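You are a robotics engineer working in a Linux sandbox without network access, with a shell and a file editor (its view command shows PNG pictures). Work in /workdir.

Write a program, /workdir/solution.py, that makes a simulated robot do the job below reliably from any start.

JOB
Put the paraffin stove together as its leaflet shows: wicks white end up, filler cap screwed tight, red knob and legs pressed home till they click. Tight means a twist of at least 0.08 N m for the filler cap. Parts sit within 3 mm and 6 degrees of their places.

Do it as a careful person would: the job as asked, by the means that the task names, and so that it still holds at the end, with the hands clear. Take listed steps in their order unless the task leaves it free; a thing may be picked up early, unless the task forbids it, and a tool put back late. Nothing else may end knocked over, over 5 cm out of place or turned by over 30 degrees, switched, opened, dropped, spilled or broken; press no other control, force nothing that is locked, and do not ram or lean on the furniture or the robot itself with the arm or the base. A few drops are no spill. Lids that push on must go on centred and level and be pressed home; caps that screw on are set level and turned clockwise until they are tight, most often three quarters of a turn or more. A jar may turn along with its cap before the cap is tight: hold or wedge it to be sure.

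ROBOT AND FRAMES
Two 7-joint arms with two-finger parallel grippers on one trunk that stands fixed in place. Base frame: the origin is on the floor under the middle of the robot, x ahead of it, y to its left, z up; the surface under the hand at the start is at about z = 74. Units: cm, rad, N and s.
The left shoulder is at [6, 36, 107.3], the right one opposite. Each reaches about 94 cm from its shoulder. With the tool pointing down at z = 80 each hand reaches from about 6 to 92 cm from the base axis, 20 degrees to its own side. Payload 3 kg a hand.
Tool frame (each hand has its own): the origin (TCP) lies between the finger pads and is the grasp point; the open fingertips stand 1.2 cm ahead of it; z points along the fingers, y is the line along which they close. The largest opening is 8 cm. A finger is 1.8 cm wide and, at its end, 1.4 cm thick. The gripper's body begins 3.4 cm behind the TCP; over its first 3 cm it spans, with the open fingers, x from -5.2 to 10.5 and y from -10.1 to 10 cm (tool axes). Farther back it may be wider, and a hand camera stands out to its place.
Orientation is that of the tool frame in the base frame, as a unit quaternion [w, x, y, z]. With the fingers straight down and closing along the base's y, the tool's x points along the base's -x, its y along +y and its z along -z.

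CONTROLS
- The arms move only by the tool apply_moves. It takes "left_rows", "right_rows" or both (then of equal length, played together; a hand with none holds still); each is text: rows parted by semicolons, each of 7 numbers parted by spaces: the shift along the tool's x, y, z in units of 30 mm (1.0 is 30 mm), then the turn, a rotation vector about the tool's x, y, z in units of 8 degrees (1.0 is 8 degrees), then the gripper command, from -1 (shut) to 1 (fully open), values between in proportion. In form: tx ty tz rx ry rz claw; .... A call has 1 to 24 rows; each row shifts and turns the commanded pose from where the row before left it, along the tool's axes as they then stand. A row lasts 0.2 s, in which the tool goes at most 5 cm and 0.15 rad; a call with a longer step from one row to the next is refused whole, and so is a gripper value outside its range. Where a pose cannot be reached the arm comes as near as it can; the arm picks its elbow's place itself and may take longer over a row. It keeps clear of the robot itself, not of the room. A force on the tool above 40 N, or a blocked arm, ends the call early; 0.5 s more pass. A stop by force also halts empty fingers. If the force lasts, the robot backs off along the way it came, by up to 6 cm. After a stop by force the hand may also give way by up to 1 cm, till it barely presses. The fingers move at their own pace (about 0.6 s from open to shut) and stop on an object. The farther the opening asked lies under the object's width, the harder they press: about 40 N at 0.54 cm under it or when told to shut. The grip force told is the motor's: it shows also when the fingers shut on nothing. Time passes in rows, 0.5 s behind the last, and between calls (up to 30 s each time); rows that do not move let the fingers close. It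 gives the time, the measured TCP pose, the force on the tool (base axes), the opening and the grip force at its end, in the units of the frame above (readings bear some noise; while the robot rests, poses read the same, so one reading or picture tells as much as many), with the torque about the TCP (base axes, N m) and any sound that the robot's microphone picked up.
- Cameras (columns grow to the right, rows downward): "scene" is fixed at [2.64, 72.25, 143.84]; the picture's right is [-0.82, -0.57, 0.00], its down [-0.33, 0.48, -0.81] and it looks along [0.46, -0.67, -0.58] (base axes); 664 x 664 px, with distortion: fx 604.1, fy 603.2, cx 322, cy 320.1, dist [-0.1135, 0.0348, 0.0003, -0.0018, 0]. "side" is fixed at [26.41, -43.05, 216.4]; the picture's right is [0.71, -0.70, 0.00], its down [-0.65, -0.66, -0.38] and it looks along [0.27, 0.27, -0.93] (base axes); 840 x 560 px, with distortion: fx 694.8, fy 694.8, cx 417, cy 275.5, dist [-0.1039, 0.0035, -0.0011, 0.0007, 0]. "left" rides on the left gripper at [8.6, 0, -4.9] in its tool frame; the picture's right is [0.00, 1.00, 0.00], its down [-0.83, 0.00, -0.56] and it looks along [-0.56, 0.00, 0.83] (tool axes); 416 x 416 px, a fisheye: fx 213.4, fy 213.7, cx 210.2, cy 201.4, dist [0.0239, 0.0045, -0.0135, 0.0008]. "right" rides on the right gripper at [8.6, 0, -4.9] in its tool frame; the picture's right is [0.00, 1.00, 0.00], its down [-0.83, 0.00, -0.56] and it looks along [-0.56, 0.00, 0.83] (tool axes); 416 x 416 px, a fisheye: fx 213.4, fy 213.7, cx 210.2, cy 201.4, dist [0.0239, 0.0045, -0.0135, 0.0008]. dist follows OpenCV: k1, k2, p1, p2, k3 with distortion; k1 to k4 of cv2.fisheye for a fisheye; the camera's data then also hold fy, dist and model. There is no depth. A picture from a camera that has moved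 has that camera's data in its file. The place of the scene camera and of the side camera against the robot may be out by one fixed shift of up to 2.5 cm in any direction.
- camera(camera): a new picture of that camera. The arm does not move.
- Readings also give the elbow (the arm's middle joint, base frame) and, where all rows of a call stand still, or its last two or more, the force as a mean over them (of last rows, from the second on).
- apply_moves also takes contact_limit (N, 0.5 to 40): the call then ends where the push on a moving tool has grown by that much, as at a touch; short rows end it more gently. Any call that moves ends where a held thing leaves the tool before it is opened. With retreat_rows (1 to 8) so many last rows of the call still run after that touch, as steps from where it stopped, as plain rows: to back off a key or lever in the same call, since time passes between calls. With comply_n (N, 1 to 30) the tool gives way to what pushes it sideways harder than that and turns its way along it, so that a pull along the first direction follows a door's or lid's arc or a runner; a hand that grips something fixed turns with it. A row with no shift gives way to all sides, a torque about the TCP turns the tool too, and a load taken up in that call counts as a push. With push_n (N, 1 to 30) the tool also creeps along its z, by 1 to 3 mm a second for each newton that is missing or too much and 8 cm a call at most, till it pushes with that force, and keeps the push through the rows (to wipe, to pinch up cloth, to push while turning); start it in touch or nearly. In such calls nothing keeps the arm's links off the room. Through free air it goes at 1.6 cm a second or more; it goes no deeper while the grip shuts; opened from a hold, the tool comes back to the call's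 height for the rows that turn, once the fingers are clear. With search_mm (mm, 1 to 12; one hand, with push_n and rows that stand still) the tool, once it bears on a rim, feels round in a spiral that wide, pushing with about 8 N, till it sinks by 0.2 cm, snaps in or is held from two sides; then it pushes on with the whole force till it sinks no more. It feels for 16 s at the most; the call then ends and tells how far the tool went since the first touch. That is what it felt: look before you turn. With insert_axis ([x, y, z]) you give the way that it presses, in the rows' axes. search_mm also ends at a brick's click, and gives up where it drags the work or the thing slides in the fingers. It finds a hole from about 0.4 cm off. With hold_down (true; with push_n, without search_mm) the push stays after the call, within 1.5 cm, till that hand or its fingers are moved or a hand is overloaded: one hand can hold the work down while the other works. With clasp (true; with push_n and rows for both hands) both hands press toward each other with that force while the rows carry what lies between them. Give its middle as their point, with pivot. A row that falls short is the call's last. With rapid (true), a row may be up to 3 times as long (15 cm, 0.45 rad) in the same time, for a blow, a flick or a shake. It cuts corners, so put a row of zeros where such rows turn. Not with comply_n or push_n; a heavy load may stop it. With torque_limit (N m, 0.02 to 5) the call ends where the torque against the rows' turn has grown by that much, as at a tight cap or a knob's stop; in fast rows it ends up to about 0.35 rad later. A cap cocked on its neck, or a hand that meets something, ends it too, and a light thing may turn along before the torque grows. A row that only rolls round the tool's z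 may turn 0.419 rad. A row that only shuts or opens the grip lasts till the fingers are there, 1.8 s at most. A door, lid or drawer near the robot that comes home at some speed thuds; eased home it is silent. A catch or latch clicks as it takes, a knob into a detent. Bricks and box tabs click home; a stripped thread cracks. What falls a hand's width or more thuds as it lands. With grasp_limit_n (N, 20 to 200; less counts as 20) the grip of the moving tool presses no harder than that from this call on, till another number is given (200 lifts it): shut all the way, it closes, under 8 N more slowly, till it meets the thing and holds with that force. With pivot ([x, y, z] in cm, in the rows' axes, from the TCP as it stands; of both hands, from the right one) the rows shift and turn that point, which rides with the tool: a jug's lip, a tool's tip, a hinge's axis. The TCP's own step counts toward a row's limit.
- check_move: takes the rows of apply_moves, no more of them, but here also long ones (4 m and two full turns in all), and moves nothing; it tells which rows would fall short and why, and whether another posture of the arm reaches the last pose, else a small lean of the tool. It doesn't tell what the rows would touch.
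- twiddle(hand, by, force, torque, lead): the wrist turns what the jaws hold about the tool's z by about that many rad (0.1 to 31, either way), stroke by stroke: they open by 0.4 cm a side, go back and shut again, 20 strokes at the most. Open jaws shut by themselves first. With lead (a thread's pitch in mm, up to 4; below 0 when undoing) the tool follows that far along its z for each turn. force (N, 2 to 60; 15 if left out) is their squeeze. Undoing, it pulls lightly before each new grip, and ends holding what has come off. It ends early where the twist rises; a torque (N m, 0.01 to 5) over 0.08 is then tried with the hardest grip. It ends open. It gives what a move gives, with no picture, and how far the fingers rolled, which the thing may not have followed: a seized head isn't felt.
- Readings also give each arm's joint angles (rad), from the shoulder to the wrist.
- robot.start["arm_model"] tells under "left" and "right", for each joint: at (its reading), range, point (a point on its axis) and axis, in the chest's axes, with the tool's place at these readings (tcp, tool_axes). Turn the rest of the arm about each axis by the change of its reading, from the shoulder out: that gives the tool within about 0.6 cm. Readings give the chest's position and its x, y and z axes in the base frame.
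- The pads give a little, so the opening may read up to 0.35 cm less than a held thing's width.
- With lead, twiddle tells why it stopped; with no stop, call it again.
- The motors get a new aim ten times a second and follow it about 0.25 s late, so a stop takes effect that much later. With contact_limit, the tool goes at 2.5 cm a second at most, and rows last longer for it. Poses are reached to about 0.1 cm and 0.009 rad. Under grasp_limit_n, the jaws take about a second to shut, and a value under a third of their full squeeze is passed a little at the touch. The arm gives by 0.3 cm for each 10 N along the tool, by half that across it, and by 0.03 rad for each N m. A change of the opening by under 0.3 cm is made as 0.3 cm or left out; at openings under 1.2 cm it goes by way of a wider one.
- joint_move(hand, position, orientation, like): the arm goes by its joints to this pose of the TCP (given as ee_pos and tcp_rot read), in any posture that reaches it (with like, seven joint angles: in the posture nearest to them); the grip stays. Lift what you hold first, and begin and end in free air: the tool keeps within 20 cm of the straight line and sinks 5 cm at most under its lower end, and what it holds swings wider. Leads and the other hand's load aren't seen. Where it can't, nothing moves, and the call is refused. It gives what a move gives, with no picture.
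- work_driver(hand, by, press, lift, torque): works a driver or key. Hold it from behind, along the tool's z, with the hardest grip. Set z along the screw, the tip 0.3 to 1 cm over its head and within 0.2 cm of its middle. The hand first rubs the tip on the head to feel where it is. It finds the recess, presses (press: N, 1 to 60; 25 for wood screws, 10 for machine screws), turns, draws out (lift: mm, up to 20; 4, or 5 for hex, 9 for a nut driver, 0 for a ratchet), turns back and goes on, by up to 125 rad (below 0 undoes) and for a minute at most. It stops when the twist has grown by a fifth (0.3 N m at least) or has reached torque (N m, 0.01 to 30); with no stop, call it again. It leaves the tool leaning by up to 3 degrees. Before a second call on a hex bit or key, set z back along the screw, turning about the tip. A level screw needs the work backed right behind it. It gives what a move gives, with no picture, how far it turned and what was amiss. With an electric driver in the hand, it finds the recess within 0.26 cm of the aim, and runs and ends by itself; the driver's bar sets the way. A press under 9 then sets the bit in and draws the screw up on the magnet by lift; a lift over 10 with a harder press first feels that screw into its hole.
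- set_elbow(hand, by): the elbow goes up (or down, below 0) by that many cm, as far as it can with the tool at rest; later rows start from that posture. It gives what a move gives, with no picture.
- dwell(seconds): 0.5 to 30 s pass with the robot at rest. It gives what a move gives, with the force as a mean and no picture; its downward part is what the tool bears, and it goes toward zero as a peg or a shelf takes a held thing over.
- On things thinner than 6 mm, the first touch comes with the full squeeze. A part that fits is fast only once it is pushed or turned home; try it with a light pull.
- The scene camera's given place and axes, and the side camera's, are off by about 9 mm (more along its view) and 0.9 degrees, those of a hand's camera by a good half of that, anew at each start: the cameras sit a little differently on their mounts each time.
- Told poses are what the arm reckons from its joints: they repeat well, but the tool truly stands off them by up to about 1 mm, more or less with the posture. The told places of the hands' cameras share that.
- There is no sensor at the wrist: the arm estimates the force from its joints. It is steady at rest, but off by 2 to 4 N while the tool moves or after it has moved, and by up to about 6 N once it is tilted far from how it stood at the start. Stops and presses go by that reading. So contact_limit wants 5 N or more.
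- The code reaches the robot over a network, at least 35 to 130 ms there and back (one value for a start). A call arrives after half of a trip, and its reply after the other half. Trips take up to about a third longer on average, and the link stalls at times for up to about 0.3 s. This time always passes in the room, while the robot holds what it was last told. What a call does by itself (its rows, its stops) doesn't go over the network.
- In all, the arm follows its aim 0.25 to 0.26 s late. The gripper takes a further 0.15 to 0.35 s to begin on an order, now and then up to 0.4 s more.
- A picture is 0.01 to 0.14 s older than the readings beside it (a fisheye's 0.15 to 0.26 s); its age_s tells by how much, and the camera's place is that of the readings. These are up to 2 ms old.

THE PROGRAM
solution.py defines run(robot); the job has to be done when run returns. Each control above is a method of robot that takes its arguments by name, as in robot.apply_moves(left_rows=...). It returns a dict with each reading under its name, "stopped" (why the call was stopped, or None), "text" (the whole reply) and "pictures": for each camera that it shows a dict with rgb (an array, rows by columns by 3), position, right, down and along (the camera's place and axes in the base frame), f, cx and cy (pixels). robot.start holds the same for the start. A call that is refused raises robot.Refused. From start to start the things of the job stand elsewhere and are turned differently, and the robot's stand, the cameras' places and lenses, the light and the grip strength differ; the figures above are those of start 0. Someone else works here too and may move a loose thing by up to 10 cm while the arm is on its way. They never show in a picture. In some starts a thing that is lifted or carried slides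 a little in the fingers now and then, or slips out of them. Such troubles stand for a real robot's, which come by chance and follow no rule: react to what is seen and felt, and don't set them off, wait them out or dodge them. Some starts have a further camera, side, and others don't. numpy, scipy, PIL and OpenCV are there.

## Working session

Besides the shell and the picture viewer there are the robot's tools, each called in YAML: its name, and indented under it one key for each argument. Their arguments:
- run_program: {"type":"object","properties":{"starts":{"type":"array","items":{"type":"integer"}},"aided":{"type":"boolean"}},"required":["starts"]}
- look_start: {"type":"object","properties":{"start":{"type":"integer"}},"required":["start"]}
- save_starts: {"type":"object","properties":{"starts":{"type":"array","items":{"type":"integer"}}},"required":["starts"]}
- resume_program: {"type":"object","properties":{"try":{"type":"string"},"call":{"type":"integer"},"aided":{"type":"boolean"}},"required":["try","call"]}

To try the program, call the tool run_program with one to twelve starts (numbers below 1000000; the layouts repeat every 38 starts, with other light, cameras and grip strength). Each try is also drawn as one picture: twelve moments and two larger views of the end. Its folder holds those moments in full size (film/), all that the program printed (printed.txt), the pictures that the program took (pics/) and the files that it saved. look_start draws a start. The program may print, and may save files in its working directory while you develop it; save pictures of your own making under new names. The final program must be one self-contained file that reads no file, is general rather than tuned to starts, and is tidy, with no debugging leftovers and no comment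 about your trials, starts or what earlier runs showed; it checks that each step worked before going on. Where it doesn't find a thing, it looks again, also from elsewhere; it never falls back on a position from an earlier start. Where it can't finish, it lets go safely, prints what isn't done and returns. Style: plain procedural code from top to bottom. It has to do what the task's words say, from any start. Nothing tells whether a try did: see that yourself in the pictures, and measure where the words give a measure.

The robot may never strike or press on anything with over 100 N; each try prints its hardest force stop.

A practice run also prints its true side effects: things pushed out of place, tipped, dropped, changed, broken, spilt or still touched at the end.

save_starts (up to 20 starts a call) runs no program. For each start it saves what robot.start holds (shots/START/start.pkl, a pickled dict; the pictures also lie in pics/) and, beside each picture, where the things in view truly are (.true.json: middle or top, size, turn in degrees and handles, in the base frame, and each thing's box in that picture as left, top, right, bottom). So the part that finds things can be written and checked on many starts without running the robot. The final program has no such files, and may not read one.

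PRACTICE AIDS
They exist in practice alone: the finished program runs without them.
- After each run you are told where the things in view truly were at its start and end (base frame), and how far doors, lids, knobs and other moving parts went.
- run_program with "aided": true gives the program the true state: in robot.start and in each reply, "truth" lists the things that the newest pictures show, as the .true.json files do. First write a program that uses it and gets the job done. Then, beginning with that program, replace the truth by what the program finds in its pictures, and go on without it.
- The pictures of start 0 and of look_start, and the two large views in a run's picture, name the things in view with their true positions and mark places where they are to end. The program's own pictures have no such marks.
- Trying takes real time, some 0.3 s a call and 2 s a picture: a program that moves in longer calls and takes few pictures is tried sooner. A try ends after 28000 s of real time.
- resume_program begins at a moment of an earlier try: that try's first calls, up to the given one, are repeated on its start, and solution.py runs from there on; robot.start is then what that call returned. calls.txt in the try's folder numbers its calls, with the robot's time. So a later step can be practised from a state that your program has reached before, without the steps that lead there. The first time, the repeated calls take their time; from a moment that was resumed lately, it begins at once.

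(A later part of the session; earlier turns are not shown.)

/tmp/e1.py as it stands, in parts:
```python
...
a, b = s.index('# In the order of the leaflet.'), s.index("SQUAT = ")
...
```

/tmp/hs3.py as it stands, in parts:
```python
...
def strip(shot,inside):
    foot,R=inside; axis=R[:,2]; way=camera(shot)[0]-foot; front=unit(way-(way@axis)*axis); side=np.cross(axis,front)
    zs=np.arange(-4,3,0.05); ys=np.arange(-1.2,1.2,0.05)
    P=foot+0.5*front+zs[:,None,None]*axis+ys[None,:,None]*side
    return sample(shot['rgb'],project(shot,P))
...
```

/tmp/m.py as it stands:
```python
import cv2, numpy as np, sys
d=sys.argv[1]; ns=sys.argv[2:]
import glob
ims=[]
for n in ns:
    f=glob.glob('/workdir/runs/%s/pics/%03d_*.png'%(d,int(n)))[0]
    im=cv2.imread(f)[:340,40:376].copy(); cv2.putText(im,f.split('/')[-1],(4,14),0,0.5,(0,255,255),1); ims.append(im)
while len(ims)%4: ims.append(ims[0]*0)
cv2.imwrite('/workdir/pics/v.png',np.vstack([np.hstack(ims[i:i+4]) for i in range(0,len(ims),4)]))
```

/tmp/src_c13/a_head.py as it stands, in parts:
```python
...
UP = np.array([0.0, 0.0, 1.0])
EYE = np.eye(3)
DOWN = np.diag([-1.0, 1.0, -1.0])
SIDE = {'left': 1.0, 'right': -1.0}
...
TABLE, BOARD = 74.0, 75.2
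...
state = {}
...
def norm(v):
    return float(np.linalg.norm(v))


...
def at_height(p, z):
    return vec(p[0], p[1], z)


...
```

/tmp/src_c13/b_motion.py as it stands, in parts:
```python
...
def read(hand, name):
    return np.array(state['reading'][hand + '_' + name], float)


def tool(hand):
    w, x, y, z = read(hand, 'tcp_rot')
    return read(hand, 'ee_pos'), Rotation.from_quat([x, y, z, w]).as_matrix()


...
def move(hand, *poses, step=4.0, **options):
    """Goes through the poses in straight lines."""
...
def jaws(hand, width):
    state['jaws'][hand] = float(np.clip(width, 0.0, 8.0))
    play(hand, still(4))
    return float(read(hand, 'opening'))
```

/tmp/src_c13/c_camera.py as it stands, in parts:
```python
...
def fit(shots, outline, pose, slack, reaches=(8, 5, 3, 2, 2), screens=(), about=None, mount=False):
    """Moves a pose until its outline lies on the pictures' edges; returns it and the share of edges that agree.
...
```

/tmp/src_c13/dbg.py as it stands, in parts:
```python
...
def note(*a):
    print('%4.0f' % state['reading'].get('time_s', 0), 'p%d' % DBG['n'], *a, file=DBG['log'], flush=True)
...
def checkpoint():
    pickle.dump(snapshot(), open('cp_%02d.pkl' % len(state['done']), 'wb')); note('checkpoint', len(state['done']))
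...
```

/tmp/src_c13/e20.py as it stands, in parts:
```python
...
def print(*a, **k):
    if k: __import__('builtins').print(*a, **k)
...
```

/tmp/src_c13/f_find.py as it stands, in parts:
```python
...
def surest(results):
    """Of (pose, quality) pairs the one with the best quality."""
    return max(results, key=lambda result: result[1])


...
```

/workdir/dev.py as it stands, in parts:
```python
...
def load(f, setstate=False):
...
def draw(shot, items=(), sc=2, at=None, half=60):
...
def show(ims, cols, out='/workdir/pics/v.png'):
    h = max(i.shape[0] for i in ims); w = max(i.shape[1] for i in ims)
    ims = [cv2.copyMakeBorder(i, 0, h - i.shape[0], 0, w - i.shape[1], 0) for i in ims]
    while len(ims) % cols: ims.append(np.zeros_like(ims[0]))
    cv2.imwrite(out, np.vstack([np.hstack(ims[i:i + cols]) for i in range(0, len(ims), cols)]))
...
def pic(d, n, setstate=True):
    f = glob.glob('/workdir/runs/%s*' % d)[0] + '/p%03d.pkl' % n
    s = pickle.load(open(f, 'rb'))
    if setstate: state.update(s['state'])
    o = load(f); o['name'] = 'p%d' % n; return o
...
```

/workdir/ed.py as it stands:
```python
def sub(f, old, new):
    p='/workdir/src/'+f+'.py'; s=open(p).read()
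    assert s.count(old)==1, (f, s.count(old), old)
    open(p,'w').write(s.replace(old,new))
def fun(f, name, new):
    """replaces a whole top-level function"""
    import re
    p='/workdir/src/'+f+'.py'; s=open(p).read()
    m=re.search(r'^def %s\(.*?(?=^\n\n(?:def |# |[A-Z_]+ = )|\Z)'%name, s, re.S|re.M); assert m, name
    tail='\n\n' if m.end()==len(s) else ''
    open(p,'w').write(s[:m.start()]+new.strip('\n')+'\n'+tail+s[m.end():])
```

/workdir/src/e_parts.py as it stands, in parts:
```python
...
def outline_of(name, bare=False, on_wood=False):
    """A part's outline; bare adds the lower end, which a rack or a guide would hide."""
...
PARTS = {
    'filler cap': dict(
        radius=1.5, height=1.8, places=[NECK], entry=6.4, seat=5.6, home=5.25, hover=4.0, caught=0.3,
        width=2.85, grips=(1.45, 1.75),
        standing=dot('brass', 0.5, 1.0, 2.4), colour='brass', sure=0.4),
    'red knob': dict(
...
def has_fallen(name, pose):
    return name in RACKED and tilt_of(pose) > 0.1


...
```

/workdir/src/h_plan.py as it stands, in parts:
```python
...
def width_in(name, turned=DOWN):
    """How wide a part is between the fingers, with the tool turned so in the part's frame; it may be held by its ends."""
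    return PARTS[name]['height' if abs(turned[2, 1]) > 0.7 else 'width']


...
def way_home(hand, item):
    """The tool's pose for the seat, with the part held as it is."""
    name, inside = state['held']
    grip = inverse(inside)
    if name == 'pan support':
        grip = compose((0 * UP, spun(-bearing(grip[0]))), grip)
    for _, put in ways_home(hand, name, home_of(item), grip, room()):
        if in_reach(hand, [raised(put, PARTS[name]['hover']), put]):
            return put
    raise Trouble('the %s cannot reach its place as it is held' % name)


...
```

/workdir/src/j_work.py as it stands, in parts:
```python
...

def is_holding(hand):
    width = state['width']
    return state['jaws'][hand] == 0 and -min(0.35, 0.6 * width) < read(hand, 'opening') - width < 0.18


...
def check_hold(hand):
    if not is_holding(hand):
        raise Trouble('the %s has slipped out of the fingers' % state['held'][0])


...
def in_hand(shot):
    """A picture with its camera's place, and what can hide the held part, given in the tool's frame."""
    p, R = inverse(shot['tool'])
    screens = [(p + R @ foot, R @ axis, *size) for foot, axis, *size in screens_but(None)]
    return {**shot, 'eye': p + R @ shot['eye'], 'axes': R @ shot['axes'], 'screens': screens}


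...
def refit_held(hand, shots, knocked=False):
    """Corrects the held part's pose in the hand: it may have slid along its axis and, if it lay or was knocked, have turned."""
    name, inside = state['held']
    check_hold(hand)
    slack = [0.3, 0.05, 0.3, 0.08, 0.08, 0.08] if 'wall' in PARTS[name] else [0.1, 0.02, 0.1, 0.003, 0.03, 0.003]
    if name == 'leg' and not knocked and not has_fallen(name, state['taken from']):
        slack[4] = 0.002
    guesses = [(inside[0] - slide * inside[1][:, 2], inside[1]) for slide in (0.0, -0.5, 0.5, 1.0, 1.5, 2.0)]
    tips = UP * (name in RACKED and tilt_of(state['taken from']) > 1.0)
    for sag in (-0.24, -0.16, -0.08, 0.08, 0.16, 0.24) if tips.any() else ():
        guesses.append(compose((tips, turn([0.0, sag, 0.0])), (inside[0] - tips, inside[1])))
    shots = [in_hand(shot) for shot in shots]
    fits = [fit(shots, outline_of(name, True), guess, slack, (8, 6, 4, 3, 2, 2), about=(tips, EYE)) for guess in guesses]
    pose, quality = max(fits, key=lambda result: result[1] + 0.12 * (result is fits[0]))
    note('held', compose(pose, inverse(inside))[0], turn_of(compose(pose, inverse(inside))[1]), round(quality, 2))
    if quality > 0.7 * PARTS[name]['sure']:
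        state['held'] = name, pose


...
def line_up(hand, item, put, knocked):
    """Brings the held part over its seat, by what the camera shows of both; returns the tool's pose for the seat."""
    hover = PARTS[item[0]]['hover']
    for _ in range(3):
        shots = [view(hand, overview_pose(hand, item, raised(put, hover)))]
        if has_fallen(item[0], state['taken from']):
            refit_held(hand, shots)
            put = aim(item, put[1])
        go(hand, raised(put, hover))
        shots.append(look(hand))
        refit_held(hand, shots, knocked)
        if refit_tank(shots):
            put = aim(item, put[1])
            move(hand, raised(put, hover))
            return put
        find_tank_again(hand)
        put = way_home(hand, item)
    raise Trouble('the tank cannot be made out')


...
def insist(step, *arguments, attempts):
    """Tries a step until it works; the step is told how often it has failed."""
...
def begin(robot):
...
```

View /workdir/pics/r0.png

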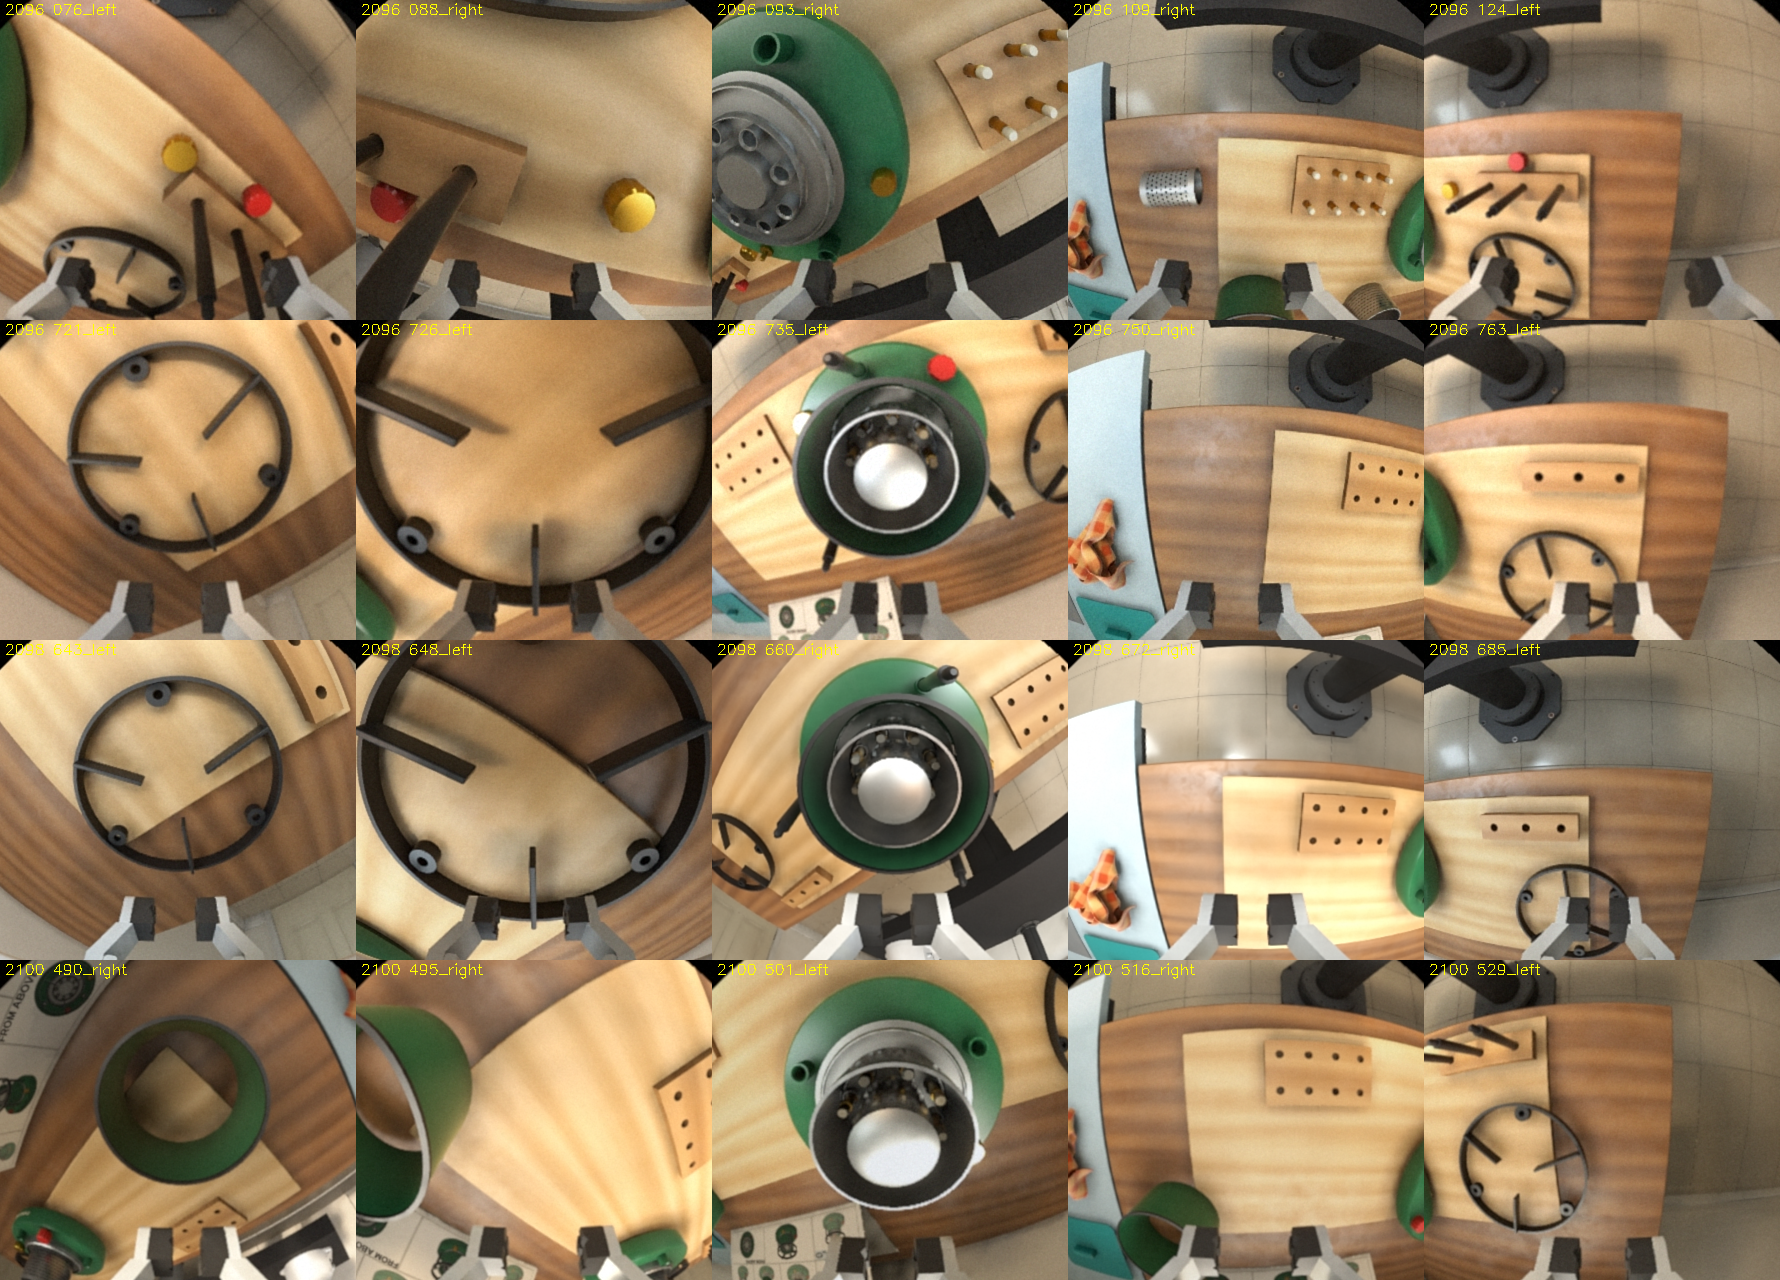

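```bash
cd /workdir; cat > /tmp/lp.py <<'EOF'
import cv2, glob, sys, os, json, numpy as np
from scipy.spatial.transform import Rotation
C=np.array([[0,1,0],[-0.8271,0,-0.562],[-0.562,0,0.8271]]).T
d='/workdir/runs/'+sys.argv[1]
for f in sorted(glob.glob(d+'/pics/*.png'), key=lambda f:int(os.path.basename(f).split('_')[0])):
    n=int(os.path.basename(f).split('_')[0])
    if not int(sys.argv[2])<=n<=int(sys.argv[3]): continue
    j=json.load(open(f[:-4]+'.json')); R=np.array([j['right'],j['down'],j['along']]).T@C.T
    print(os.path.basename(f)[:-4], (np.array(j['position'])-R@[8.6,0,-4.9]).round(1), end='; ')
print()
EOF
python3 /tmp/lp.py 066_start2099 500 620; python3 /tmp/lp.py 066_start2096 590 720
```

```text
505_right [60.2 12.7 95.1]; 507_right [66.1 10.7 97. ]; 517_left [60.  40.7 91. ]; 524_left [ 72.3  20.2 104.6]; 527_left [72.3 20.2 95.6]; 531_left [73.3 20.2 99. ]; 532_left [73.3 20.2 99. ]; 534_left [72.6 19.3 99. ]; 536_left [71.6 19.5 99. ]; 539_left [73.2 19.7 99. ]; 543_left [72.4 20.2 98.2]; 556_left [72.4 20.2 95.2]; 558_left [73.4 19.9 99. ]; 563_left [60.2 46.3 90.9]; 570_left [ 58.4  13.  104.7]; 574_left [58.4 12.9 95.7]; 584_left [58.3 12.8 95.4]; 586_left [58.4 11.9 99. ]; 591_left [60.3 51.7 90.9]; 599_left [ 71.7   4.3 104.7]; 603_left [71.7  4.3 95.7]; 615_left [72.   4.4 95.1]; 617_left [72.9  4.4 99. ]; 620_left [82.7 39.9 90.3]; 
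595_right [44.2  4.5 95. ]; 598_right [50.5  4.7 96.9]; 607_left [43.9 32.6 91. ]; 614_left [ 56.4  12.  104.7]; 617_left [56.4 12.1 95.7]; 627_left [56.3 12.2 95.4]; 629_left [57.1 11.7 99. ]; 635_left [44.1 38.2 91. ]; 642_left [ 42.2   4.7 104.7]; 645_left [42.4  4.7 95.7]; 649_left [43.2  4.1 98.9]; 650_left [43.2  4.1 98.9]; 652_left [42.   3.8 98.9]; 654_left [41.3  4.5 99. ]; 656_left [42.7  3.9 98.9]; 664_right [42.3  4.7 98.1]; 678_right [42.3  4.8 95.4]; 680_right [42.2  5.7 98.8]; 690_left [44.3 43.7 90.9]; 698_left [ 55.6  -3.8 104.9]; 701_left [55.8 -3.8 95.6]; 712_left [55.8 -3.9 95.3]; 714_left [54.9 -4.4 99. ]; 717_left [62.2 33.2 90.3]; 719_left [63.7 33.  90.4]; 
```

```bash
cd /workdir; python3 /tmp/m.py 066_start2099 524 527 532 543; cp pics/v.png /tmp/a.png; python3 /tmp/m.py 066_start2096 642 645 650 664; python3 -c "
import cv2,numpy as np
cv2.imwrite('/workdir/pics/v.png',np.vstack([cv2.imread('/tmp/a.png'),cv2.imread('/workdir/pics/v.png')]))"
```

```text
(no output)
```

View /workdir/pics/v.png

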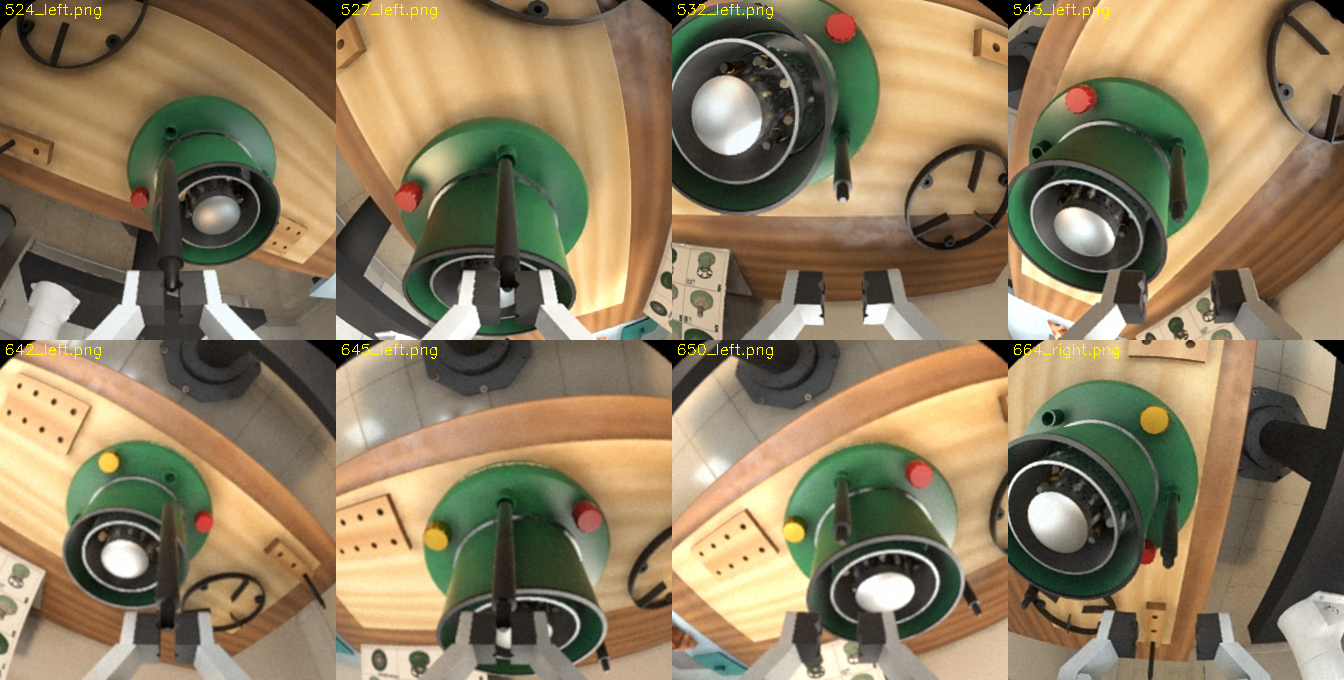

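```bash
cd /workdir; python3 - <<'EOF'
import glob,re,collections
import numpy as np
grips=collections.Counter()
for f in sorted(glob.glob('runs/*/log.txt')):
    if int(f.split('/')[1][:3])<26: continue
    cur=None; seen=set()
    for l in open(f):
        m=re.search(r"PLAN \('(\D+?)', (\d)\).*tilt ([\d.]+) grip \[(.*?)\]",l)
        if m:
            cur=(m.group(1),m.group(2),float(m.group(3)),m.group(4).split()[-1]); 
            if cur[0]=='leg' and cur[2]<0.1: grips[cur[3]]+=1
        elif 'PLAN' in l: cur=None
        m=re.search(r" held \[(.*?)\] \[(.*?)\] ([\d.]+)",l)
        if m and cur and cur[2]<0.1 and cur[0]=='leg':
            v=np.array(m.group(1).split(),float)
            if abs(v[2])>0.35: print(f.split('/')[1],cur,v,m.group(3))
        if 'TROUBLE' in l and cur and cur[0]=='leg' and 'purpose' not in l and ('slipped' in l or 'left the tool' in l): print('   ',f.split('/')[1],cur,l.strip()[:150])
print(grips)
EOF
grep -h "Trying again" runs/0{49,55,56,58,60,63,66}*/printed.txt | sed 's/row [0-9]*/row N/' | sort | uniq -c | sort -rn
```

```text
    026_start7 ('leg', '0', 0.0, '10.3') 1047 p118 TROUBLE (('leg', 0),) stopped in row 4 (left hand): the held thing left the tool; the commanded pose is now the measured one
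    037_start26 ('leg', '2', 0.0, '10.3') 1129 p120 TROUBLE (('leg', 2),) the leg has slipped out of the fingers
    044_start31 ('leg', '2', 0.0, '10.3') 1166 p118 TROUBLE (('leg', 2),) the leg has slipped out of the fingers
044_start33 ('leg', '0', 0.0, '10.3') [ 0.12 -0.   -0.44] 0.89
047_start47 ('leg', '1', 0.0, '10.3') [0.2  0.02 1.18] 0.73
047_start51 ('leg', '1', 0.0, '10.3') [ 0.1  -0.01  1.14] 0.72
047_start55 ('leg', '0', 0.0, '10.3') [ 0.18 -0.01 -0.44] 0.83
047_start74 ('leg', '2', 0.0, '10.3') [ 0.01 -0.01  1.11] 0.71
    048_start5 ('leg', '0', 0.0, '10.3') 1877 p233 TROUBLE (('leg', 0),) the leg has slipped out of the fingers
    057_start37 ('leg', '2', 0.0, '10.3') 1199 p117 TROUBLE (('leg', 2),) the leg has slipped out of the fingers
059_start2029 ('leg', '2', 0.0, '10.3') [ 0.12  0.   -0.47] 0.79
Counter({'10.3': 206, '9.7': 5})
      9 Trying again: the filler cap is not where it was
      6 Trying again: there is no way to take the leg
      6 Trying again: the inner sleeve does not go into its place
      6 Trying again: stopped in row N (left hand): the held thing left the tool; the commanded pose is now the measured one
      5 Trying again: there is no way to take the inner sleeve
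      4 Trying again: the red knob is not where it was
      4 Trying again: the leg has slipped out of the fingers
      4 Trying again: stopped in row N (right hand): the held thing left the tool; the commanded pose is now the measured one
      1 Trying again: the right hand did not get to its place
      1 Trying again: the pan support is not where it was
      1 Trying again: the outer sleeve is not where it was
      1 Trying again: the heat shield is not where it was
      1 Trying again: the filler cap does not sit in its place
```

```bash
cd /workdir; for r in 037_start26 044_start31 057_start37; do echo == $r; grep -B7 -A12 "TROUBLE (('leg'" runs/$r/log.txt | grep -v "spy\|tank" | cut -c1-170 | head -16; done; python3 - <<'EOF'
exec(open('/workdir/dev.py').read())
ims=[]
for r,n in (('037_start26',120),('044_start31',118),('057_start37',117)):
    for k in (n-1,n):
        s=pic(r,k); name,inside=state['held']
        sh=in_hand(s)
        fits=[fit([sh],outline_of(name,True),(inside[0]-sl*inside[1][:,2],inside[1]),[0.1,0.02,0.1,0.003,0.03,0.003],(8,6,4,3,2,2),about=(0*UP,EYE)) for sl in np.arange(0,3.6,0.5)]
        b=surest(fits)
        print(r,k,'gap',round(s['gap'],2),'z',s['tool'][0][2].round(1),'slide',(b[0][0]-inside[0]).round(2),round(b[1],2),[(round((p[0]-inside[0])[2],1),round(q,2)) for p,q in fits])
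        ims.append(draw(s,sc=1))
show(ims,6)
EOF
```

```text
== 037_start26
1103 p117 home [-0.06  0.01  0.14] 0.006 0.62 0.0
1103 p117 checkpoint 15
1103 p117 PLAN ('leg', 2) left cost 0.64 src [45.59 46.16 75.2 ] tilt 0.00 grip [ 0.   0.  10.3] lean 0.00 yaws -0.48 -0.16 stretch 32.1 40.1
1108 p118 pick leg [45.65 46.17 75.2 ] shift [ 0.06  0.   -0.  ] 0.68
1116 p118 grip 1.12
1129 p120 TROUBLE (('leg', 2),) the leg has slipped out of the fingers 
1138 p120 unwind [-0.68 -0.72  0.02  2.35  0.01  1.52 -0.67] [ 32.02  56.03 122.  ] None None
1141 p120 unwind [ 0.69 -0.35  0.02  2.11  0.01  1.38  0.71] [ 40.08  -6.54 120.04] None None
1164 p125 unwind [-0.68 -0.72  0.02  2.35  0.01  1.52 -0.66] [ 31.98 -56.   121.96] None None
1166 p125 unwind [ 0.25 -0.35  0.01  2.1   0.    1.39  0.26] [ 49.51  24.41 120.02] None None
1182 p130 rod leg [ 81.76 -36.07  80.02] 45 [0.52, 0.45, 0.51, 0.44, 0.49, 0.45]
1182 p130 rod leg [58.84 50.98 77.63] 100 [0.38, 0.36, 0.29, 0.37, 0.34, 0.39]
1182 p130 rod leg [60.4  33.41 76.75] 91 [0.32, 0.4, 0.34, 0.39, 0.39, 0.34]
1182 p130 rod leg [ 82.58 -37.55  80.39] 41 [0.43, 0.4, 0.48, 0.43, 0.4, 0.42]
1182 p130 rod leg [ 88.06 -10.63  79.16] 81 [0.31, 0.31, 0.33, 0.27, 0.27, 0.27]
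1182 p130 stock leg [85.8, -37.88, 75.54] t0.78 q0.40 s1.28; [86.06, -39.82, 75.65] t0.72 q0.36 s1.28;
== 044_start31
1136 p115 home [ 0.09 -0.08  0.17] 0.009 0.76 0.0
1136 p115 checkpoint 15
1136 p115 PLAN ('leg', 2) left cost 1.27 src [48.56 34.16 75.2 ] tilt 0.00 grip [ 0.   0.  10.3] lean 0.00 yaws -0.84 -0.22 stretch 33.8 48.5
1143 p116 pick leg [48.55 34.19 75.2 ] shift [-0.    0.03 -0.  ] 0.66
1151 p116 grip 1.09
1166 p118 TROUBLE (('leg', 2),) the leg has slipped out of the fingers 
1175 p118 unwind [-0.68 -0.73  0.01  2.35  0.01  1.52 -0.67] [ 32.02  56.04 122.04] None None
1178 p118 unwind [ 0.69 -0.35 -0.    2.1  -0.    1.39 -1.78] [ 40.95  -7.58 119.98] None None
1184 p121 home [-0.03  0.03  0.08] 0.011 0.73 0.0
1188 p122 home [-0.03  0.02  0.06] 0.007 0.69 0.0
1192 p123 home [-0.01  0.03  0.05] 0.007 0.7 0.0
1192 p123 NOTE stray [-0.01  0.08  0.05] 0.007 [0.7, 0.67, 0.53]
== 057_start37
1165 p114 home [ 0.04 -0.11  0.23] 0.004 0.78 0.0
1165 p114 checkpoint 14
1165 p114 PLAN ('leg', 2) left cost 1.31 src [51.9  23.12 75.2 ] tilt 0.00 grip [ 0.   0.  10.3] lean 0.00 yaws -1.09 -2.96 stretch 38.9 56.1
1174 p115 pick leg [51.89 23.16 75.2 ] shift [-0.01  0.04 -0.  ] 0.88
1182 p115 grip 1.13
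1199 p117 TROUBLE (('leg', 2),) the leg has slipped out of the fingers 
1209 p117 unwind [-0.67 -0.72  0.01  2.35  0.01  1.52 -0.67] [ 32.    56.07 121.99] None None
1212 p117 unwind [ 0.53 -0.35  0.01  2.11 -0.    1.38 -1.78] [ 44.71 -13.06 120.01] None None
1219 p120 home [0.01 0.02 0.1 ] 0.004 0.76 0.0
1222 p121 home [0.02 0.01 0.06] 0.003 0.67 0.0
1227 p122 home [ 0.03 -0.01  0.05] 0.004 0.71 0.0
1227 p122 NOTE stray [ 0.03 -0.04  0.05] 0.004 [0.71, 0.7, 0.53]
037_start26 119 gap 0.62 z 104.6 slide [ 0.02 -0.04  2.58] 0.81 [(np.float64(0.0), 0.56), (np.float64(0.5), 0.53), (np.float64(1.1), 0.51), (np.float64(1.5), 0.64), (np.float64(2.0), 0.69), (np.float64(2.6), 0.81), (np.float64(3.0), 0.69), (np.float64(3.5), 0.71)]
037_start26 120 gap 0.62 z 95.8 slide [ 0.7  -0.04  1.11] 0.85 [(np.float64(0.0), 0.53), (np.float64(0.4), 0.58), (np.float64(1.1), 0.85), (np.float64(1.5), 0.77), (np.float64(2.0), 0.63), (np.float64(2.5), 0.71), (np.float64(3.0), 0.68), (np.float64(3.5), 0.61)]
044_start31 117 gap 0.61 z 104.5 slide [0.04 0.02 2.96] 0.78 [(np.float64(0.0), 0.52), (np.float64(0.5), 0.57), (np.float64(1.1), 0.69), (np.float64(1.5), 0.73), (np.float64(2.0), 0.7), (np.float64(2.5), 0.73), (np.float64(3.0), 0.78), (np.float64(3.5), 0.62)]
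044_start31 118 gap 0.61 z 95.8 slide [0.73 0.04 1.54] 0.85 [(np.float64(0.0), 0.45), (np.float64(0.5), 0.5), (np.float64(1.0), 0.45), (np.float64(1.5), 0.85), (np.float64(2.0), 0.8), (np.float64(2.5), 0.63), (np.float64(3.0), 0.53), (np.float64(3.5), 0.47)]
057_start37 116 gap 0.62 z 104.6 slide [-0.03  0.02  2.99] 0.49 [(np.float64(0.0), 0.45), (np.float64(0.5), 0.43), (np.float64(1.0), 0.4), (np.float64(1.5), 0.4), (np.float64(2.0), 0.4), (np.float64(2.5), 0.43), (np.float64(3.0), 0.49), (np.float64(3.5), 0.33)]
057_start37 117 gap 0.62 z 95.8 slide [-0.04 -0.01  0.53] 0.92 [(np.float64(0.0), 0.68), (np.float64(0.5), 0.92), (np.float64(1.0), 0.67), (np.float64(1.5), 0.67), (np.float64(2.0), 0.79), (np.float64(2.5), 0.74), (np.float64(3.0), 0.63), (np.float64(3.5), 0.62)]
```

View /workdir/pics/v.png

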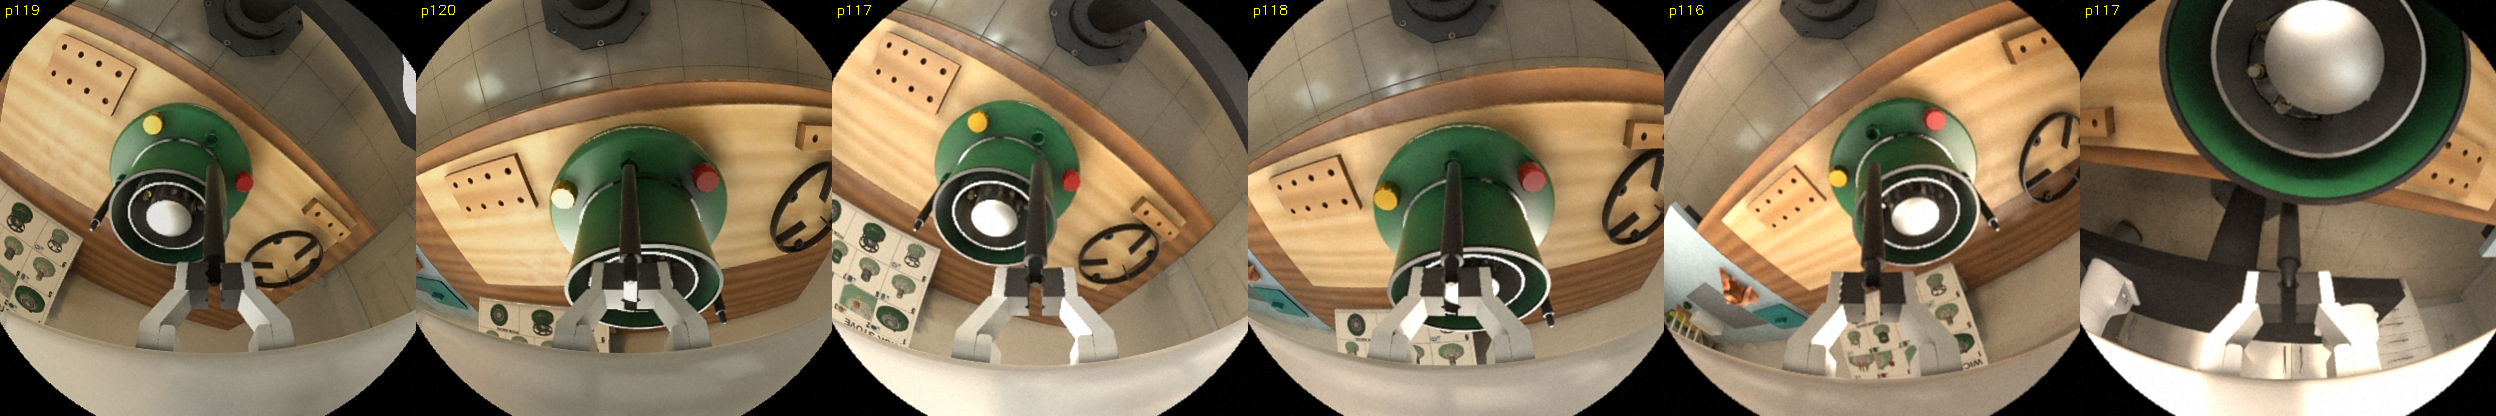

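```bash
cd /workdir; cp -r src /tmp/src_066; cat > /tmp/ed5.py <<'EOF'
exec(open('/workdir/ed.py').read())
sub('j_work', '''def is_holding(hand):
    width = state['width']
    return state['jaws'][hand] == 0 and -min(0.35, 0.6 * width) < read(hand, 'opening') - width < 0.18
''', '''def hangs_by_tip(hand):
    """Tells whether a leg has slid down so far that the fingers have closed on its thinner tip."""
    return bool(state['held']) and state['held'][0] == 'leg' and 0.5 < read(hand, 'opening') < 0.79


def is_holding(hand):
    width = state['width']
    as_wide = -min(0.35, 0.6 * width) < read(hand, 'opening') - width < 0.18
    return state['jaws'][hand] == 0 and (as_wide or hangs_by_tip(hand))
''')
sub('j_work', '''    name, inside = state['held']
    check_hold(hand)
    slack =''', '''    name, inside = state['held']
    check_hold(hand)
    slides = 0.0, -0.5, 0.5, 1.0, 1.5, 2.0
    if hangs_by_tip(hand):
        axis = inside[1][:, 2]
        inside, slides = (inside[0] - (inside[0] @ axis + PARTS[name]['height'] + 0.4) * axis, inside[1]), slides[:2]
        state['held'] = name, inside
    slack =''')
sub('j_work', "for slide in (0.0, -0.5, 0.5, 1.0, 1.5, 2.0)]", "for slide in slides]")
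sub('j_work', "        if has_fallen(item[0], state['taken from']):\n            refit_held", "        if has_fallen(item[0], state['taken from']) or hangs_by_tip(hand):\n            refit_held")
EOF
python3 /tmp/ed5.py; grep -n "slides" src/*.py | head; cat > src/e23.py <<'EOF'

# test: legs are gripped by the tip while the program believes in the usual grip
RNG = np.random.default_rng(3)
_grasp = grasp
def grasp(hand, name, turned=DOWN):
    if name != 'leg' or norm((tool(hand)[0] - state['tank'][0])[:2]) < 12 or abs(tool(hand)[0][2] - 85.5) > 0.8:
        return _grasp(hand, name, turned)
    h = RNG.uniform(12.7, 13.2)
    move(hand, (at_height(tool(hand)[0], BOARD + h), tool(hand)[1]), step=0.5)
    state['width'] = width_in(name, turned)
    jaws(hand, 0.0)
    note('NOTE tip grip', round(h, 2), read(hand, 'opening'))
def run(robot):
    global RNG
    begin(robot)
    try:
        for hand in SIDE:
            insist(get_to_know, hand, attempts=3)
        insist(prepare, attempts=3)
        RNG = np.random.default_rng(int(state['tank'][0][0] * 100))
        checkpoint()
        for item in [('heat shield', 0)] + sorted([('leg', k) for k in range(3)], key=turn_in_order):
            insist(assemble, item, attempts=4)
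            checkpoint()
    except Trouble as trouble:
        note('NOTE GIVEN UP', trouble)
EOF

```

```text
src/h_plan.py:253:def slides(name, source, solids):
src/h_plan.py:254:    """The straight, free ways to where a part could be gripped, with its poses there; a lying one slides along its axis."""
src/h_plan.py:291:    for _, way, target in slides(name, source, solids) if name in RACKED + SQUAT or 'lying' in PARTS[name] else ():
src/j_work.py:86:    slides = 0.0, -0.5, 0.5, 1.0, 1.5, 2.0
src/j_work.py:89:        inside, slides = (inside[0] - (inside[0] @ axis + PARTS[name]['height'] + 0.4) * axis, inside[1]), slides[:2]
src/j_work.py:94:    guesses = [(inside[0] - slide * inside[1][:, 2], inside[1]) for slide in slides]
```

```bash
cd /workdir; sed -i 's/    slides = 0.0, -0.5/    drops = 0.0, -0.5/; s/inside, slides = (inside\[0\] - (inside\[0\] @ axis + PARTS\[name\]\[.height.\] + 0.4) \* axis, inside\[1\]), slides\[:2\]/inside, drops = (inside[0] - (inside[0] @ axis + PARTS[name]['"'height'"'] + 0.4) * axis, inside[1]), drops[:2]/; s/guesses = \[(inside\[0\] - slide \* inside\[1\]\[:, 2\], inside\[1\]) for slide in slides\]/guesses = [(inside[0] - drop * inside[1][:, 2], inside[1]) for drop in drops]/' src/j_work.py; sed -n 80,106p src/j_work.py; ./build.sh dbg e23
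```

```text
def refit_held(hand, shots, knocked=False):
    """Corrects the held part's pose in the hand: it may have slid along its axis and, if it lay or was knocked, have turned."""
    name, inside = state['held']
    check_hold(hand)
    drops = 0.0, -0.5, 0.5, 1.0, 1.5, 2.0
    if hangs_by_tip(hand):
        axis = inside[1][:, 2]
        inside, drops = (inside[0] - (inside[0] @ axis + PARTS[name]['height'] + 0.4) * axis, inside[1]), drops[:2]
        state['held'] = name, inside
    slack = [0.3, 0.05, 0.3, 0.08, 0.08, 0.08] if 'wall' in PARTS[name] else [0.1, 0.02, 0.1, 0.003, 0.03, 0.003]
    if name == 'leg' and not knocked and not has_fallen(name, state['taken from']):
        slack[4] = 0.002
    guesses = [(inside[0] - drop * inside[1][:, 2], inside[1]) for drop in drops]
    tips = UP * (name in RACKED and tilt_of(state['taken from']) > 1.0)
    for sag in (-0.24, -0.16, -0.08, 0.08, 0.16, 0.24) if tips.any() else ():
        guesses.append(compose((tips, turn([0.0, sag, 0.0])), (inside[0] - tips, inside[1])))
    shots = [in_hand(shot) for shot in shots]
    fits = [fit(shots, outline_of(name, True), guess, slack, (8, 6, 4, 3, 2, 2), about=(tips, EYE)) for guess in guesses]
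    pose, quality = max(fits, key=lambda result: result[1] + 0.12 * (result is fits[0]))
    note('held', compose(pose, inverse(inside))[0], turn_of(compose(pose, inverse(inside))[1]), round(quality, 2))
    if quality > 0.7 * PARTS[name]['sure']:
        state['held'] = name, pose


def let_go(hand):
```

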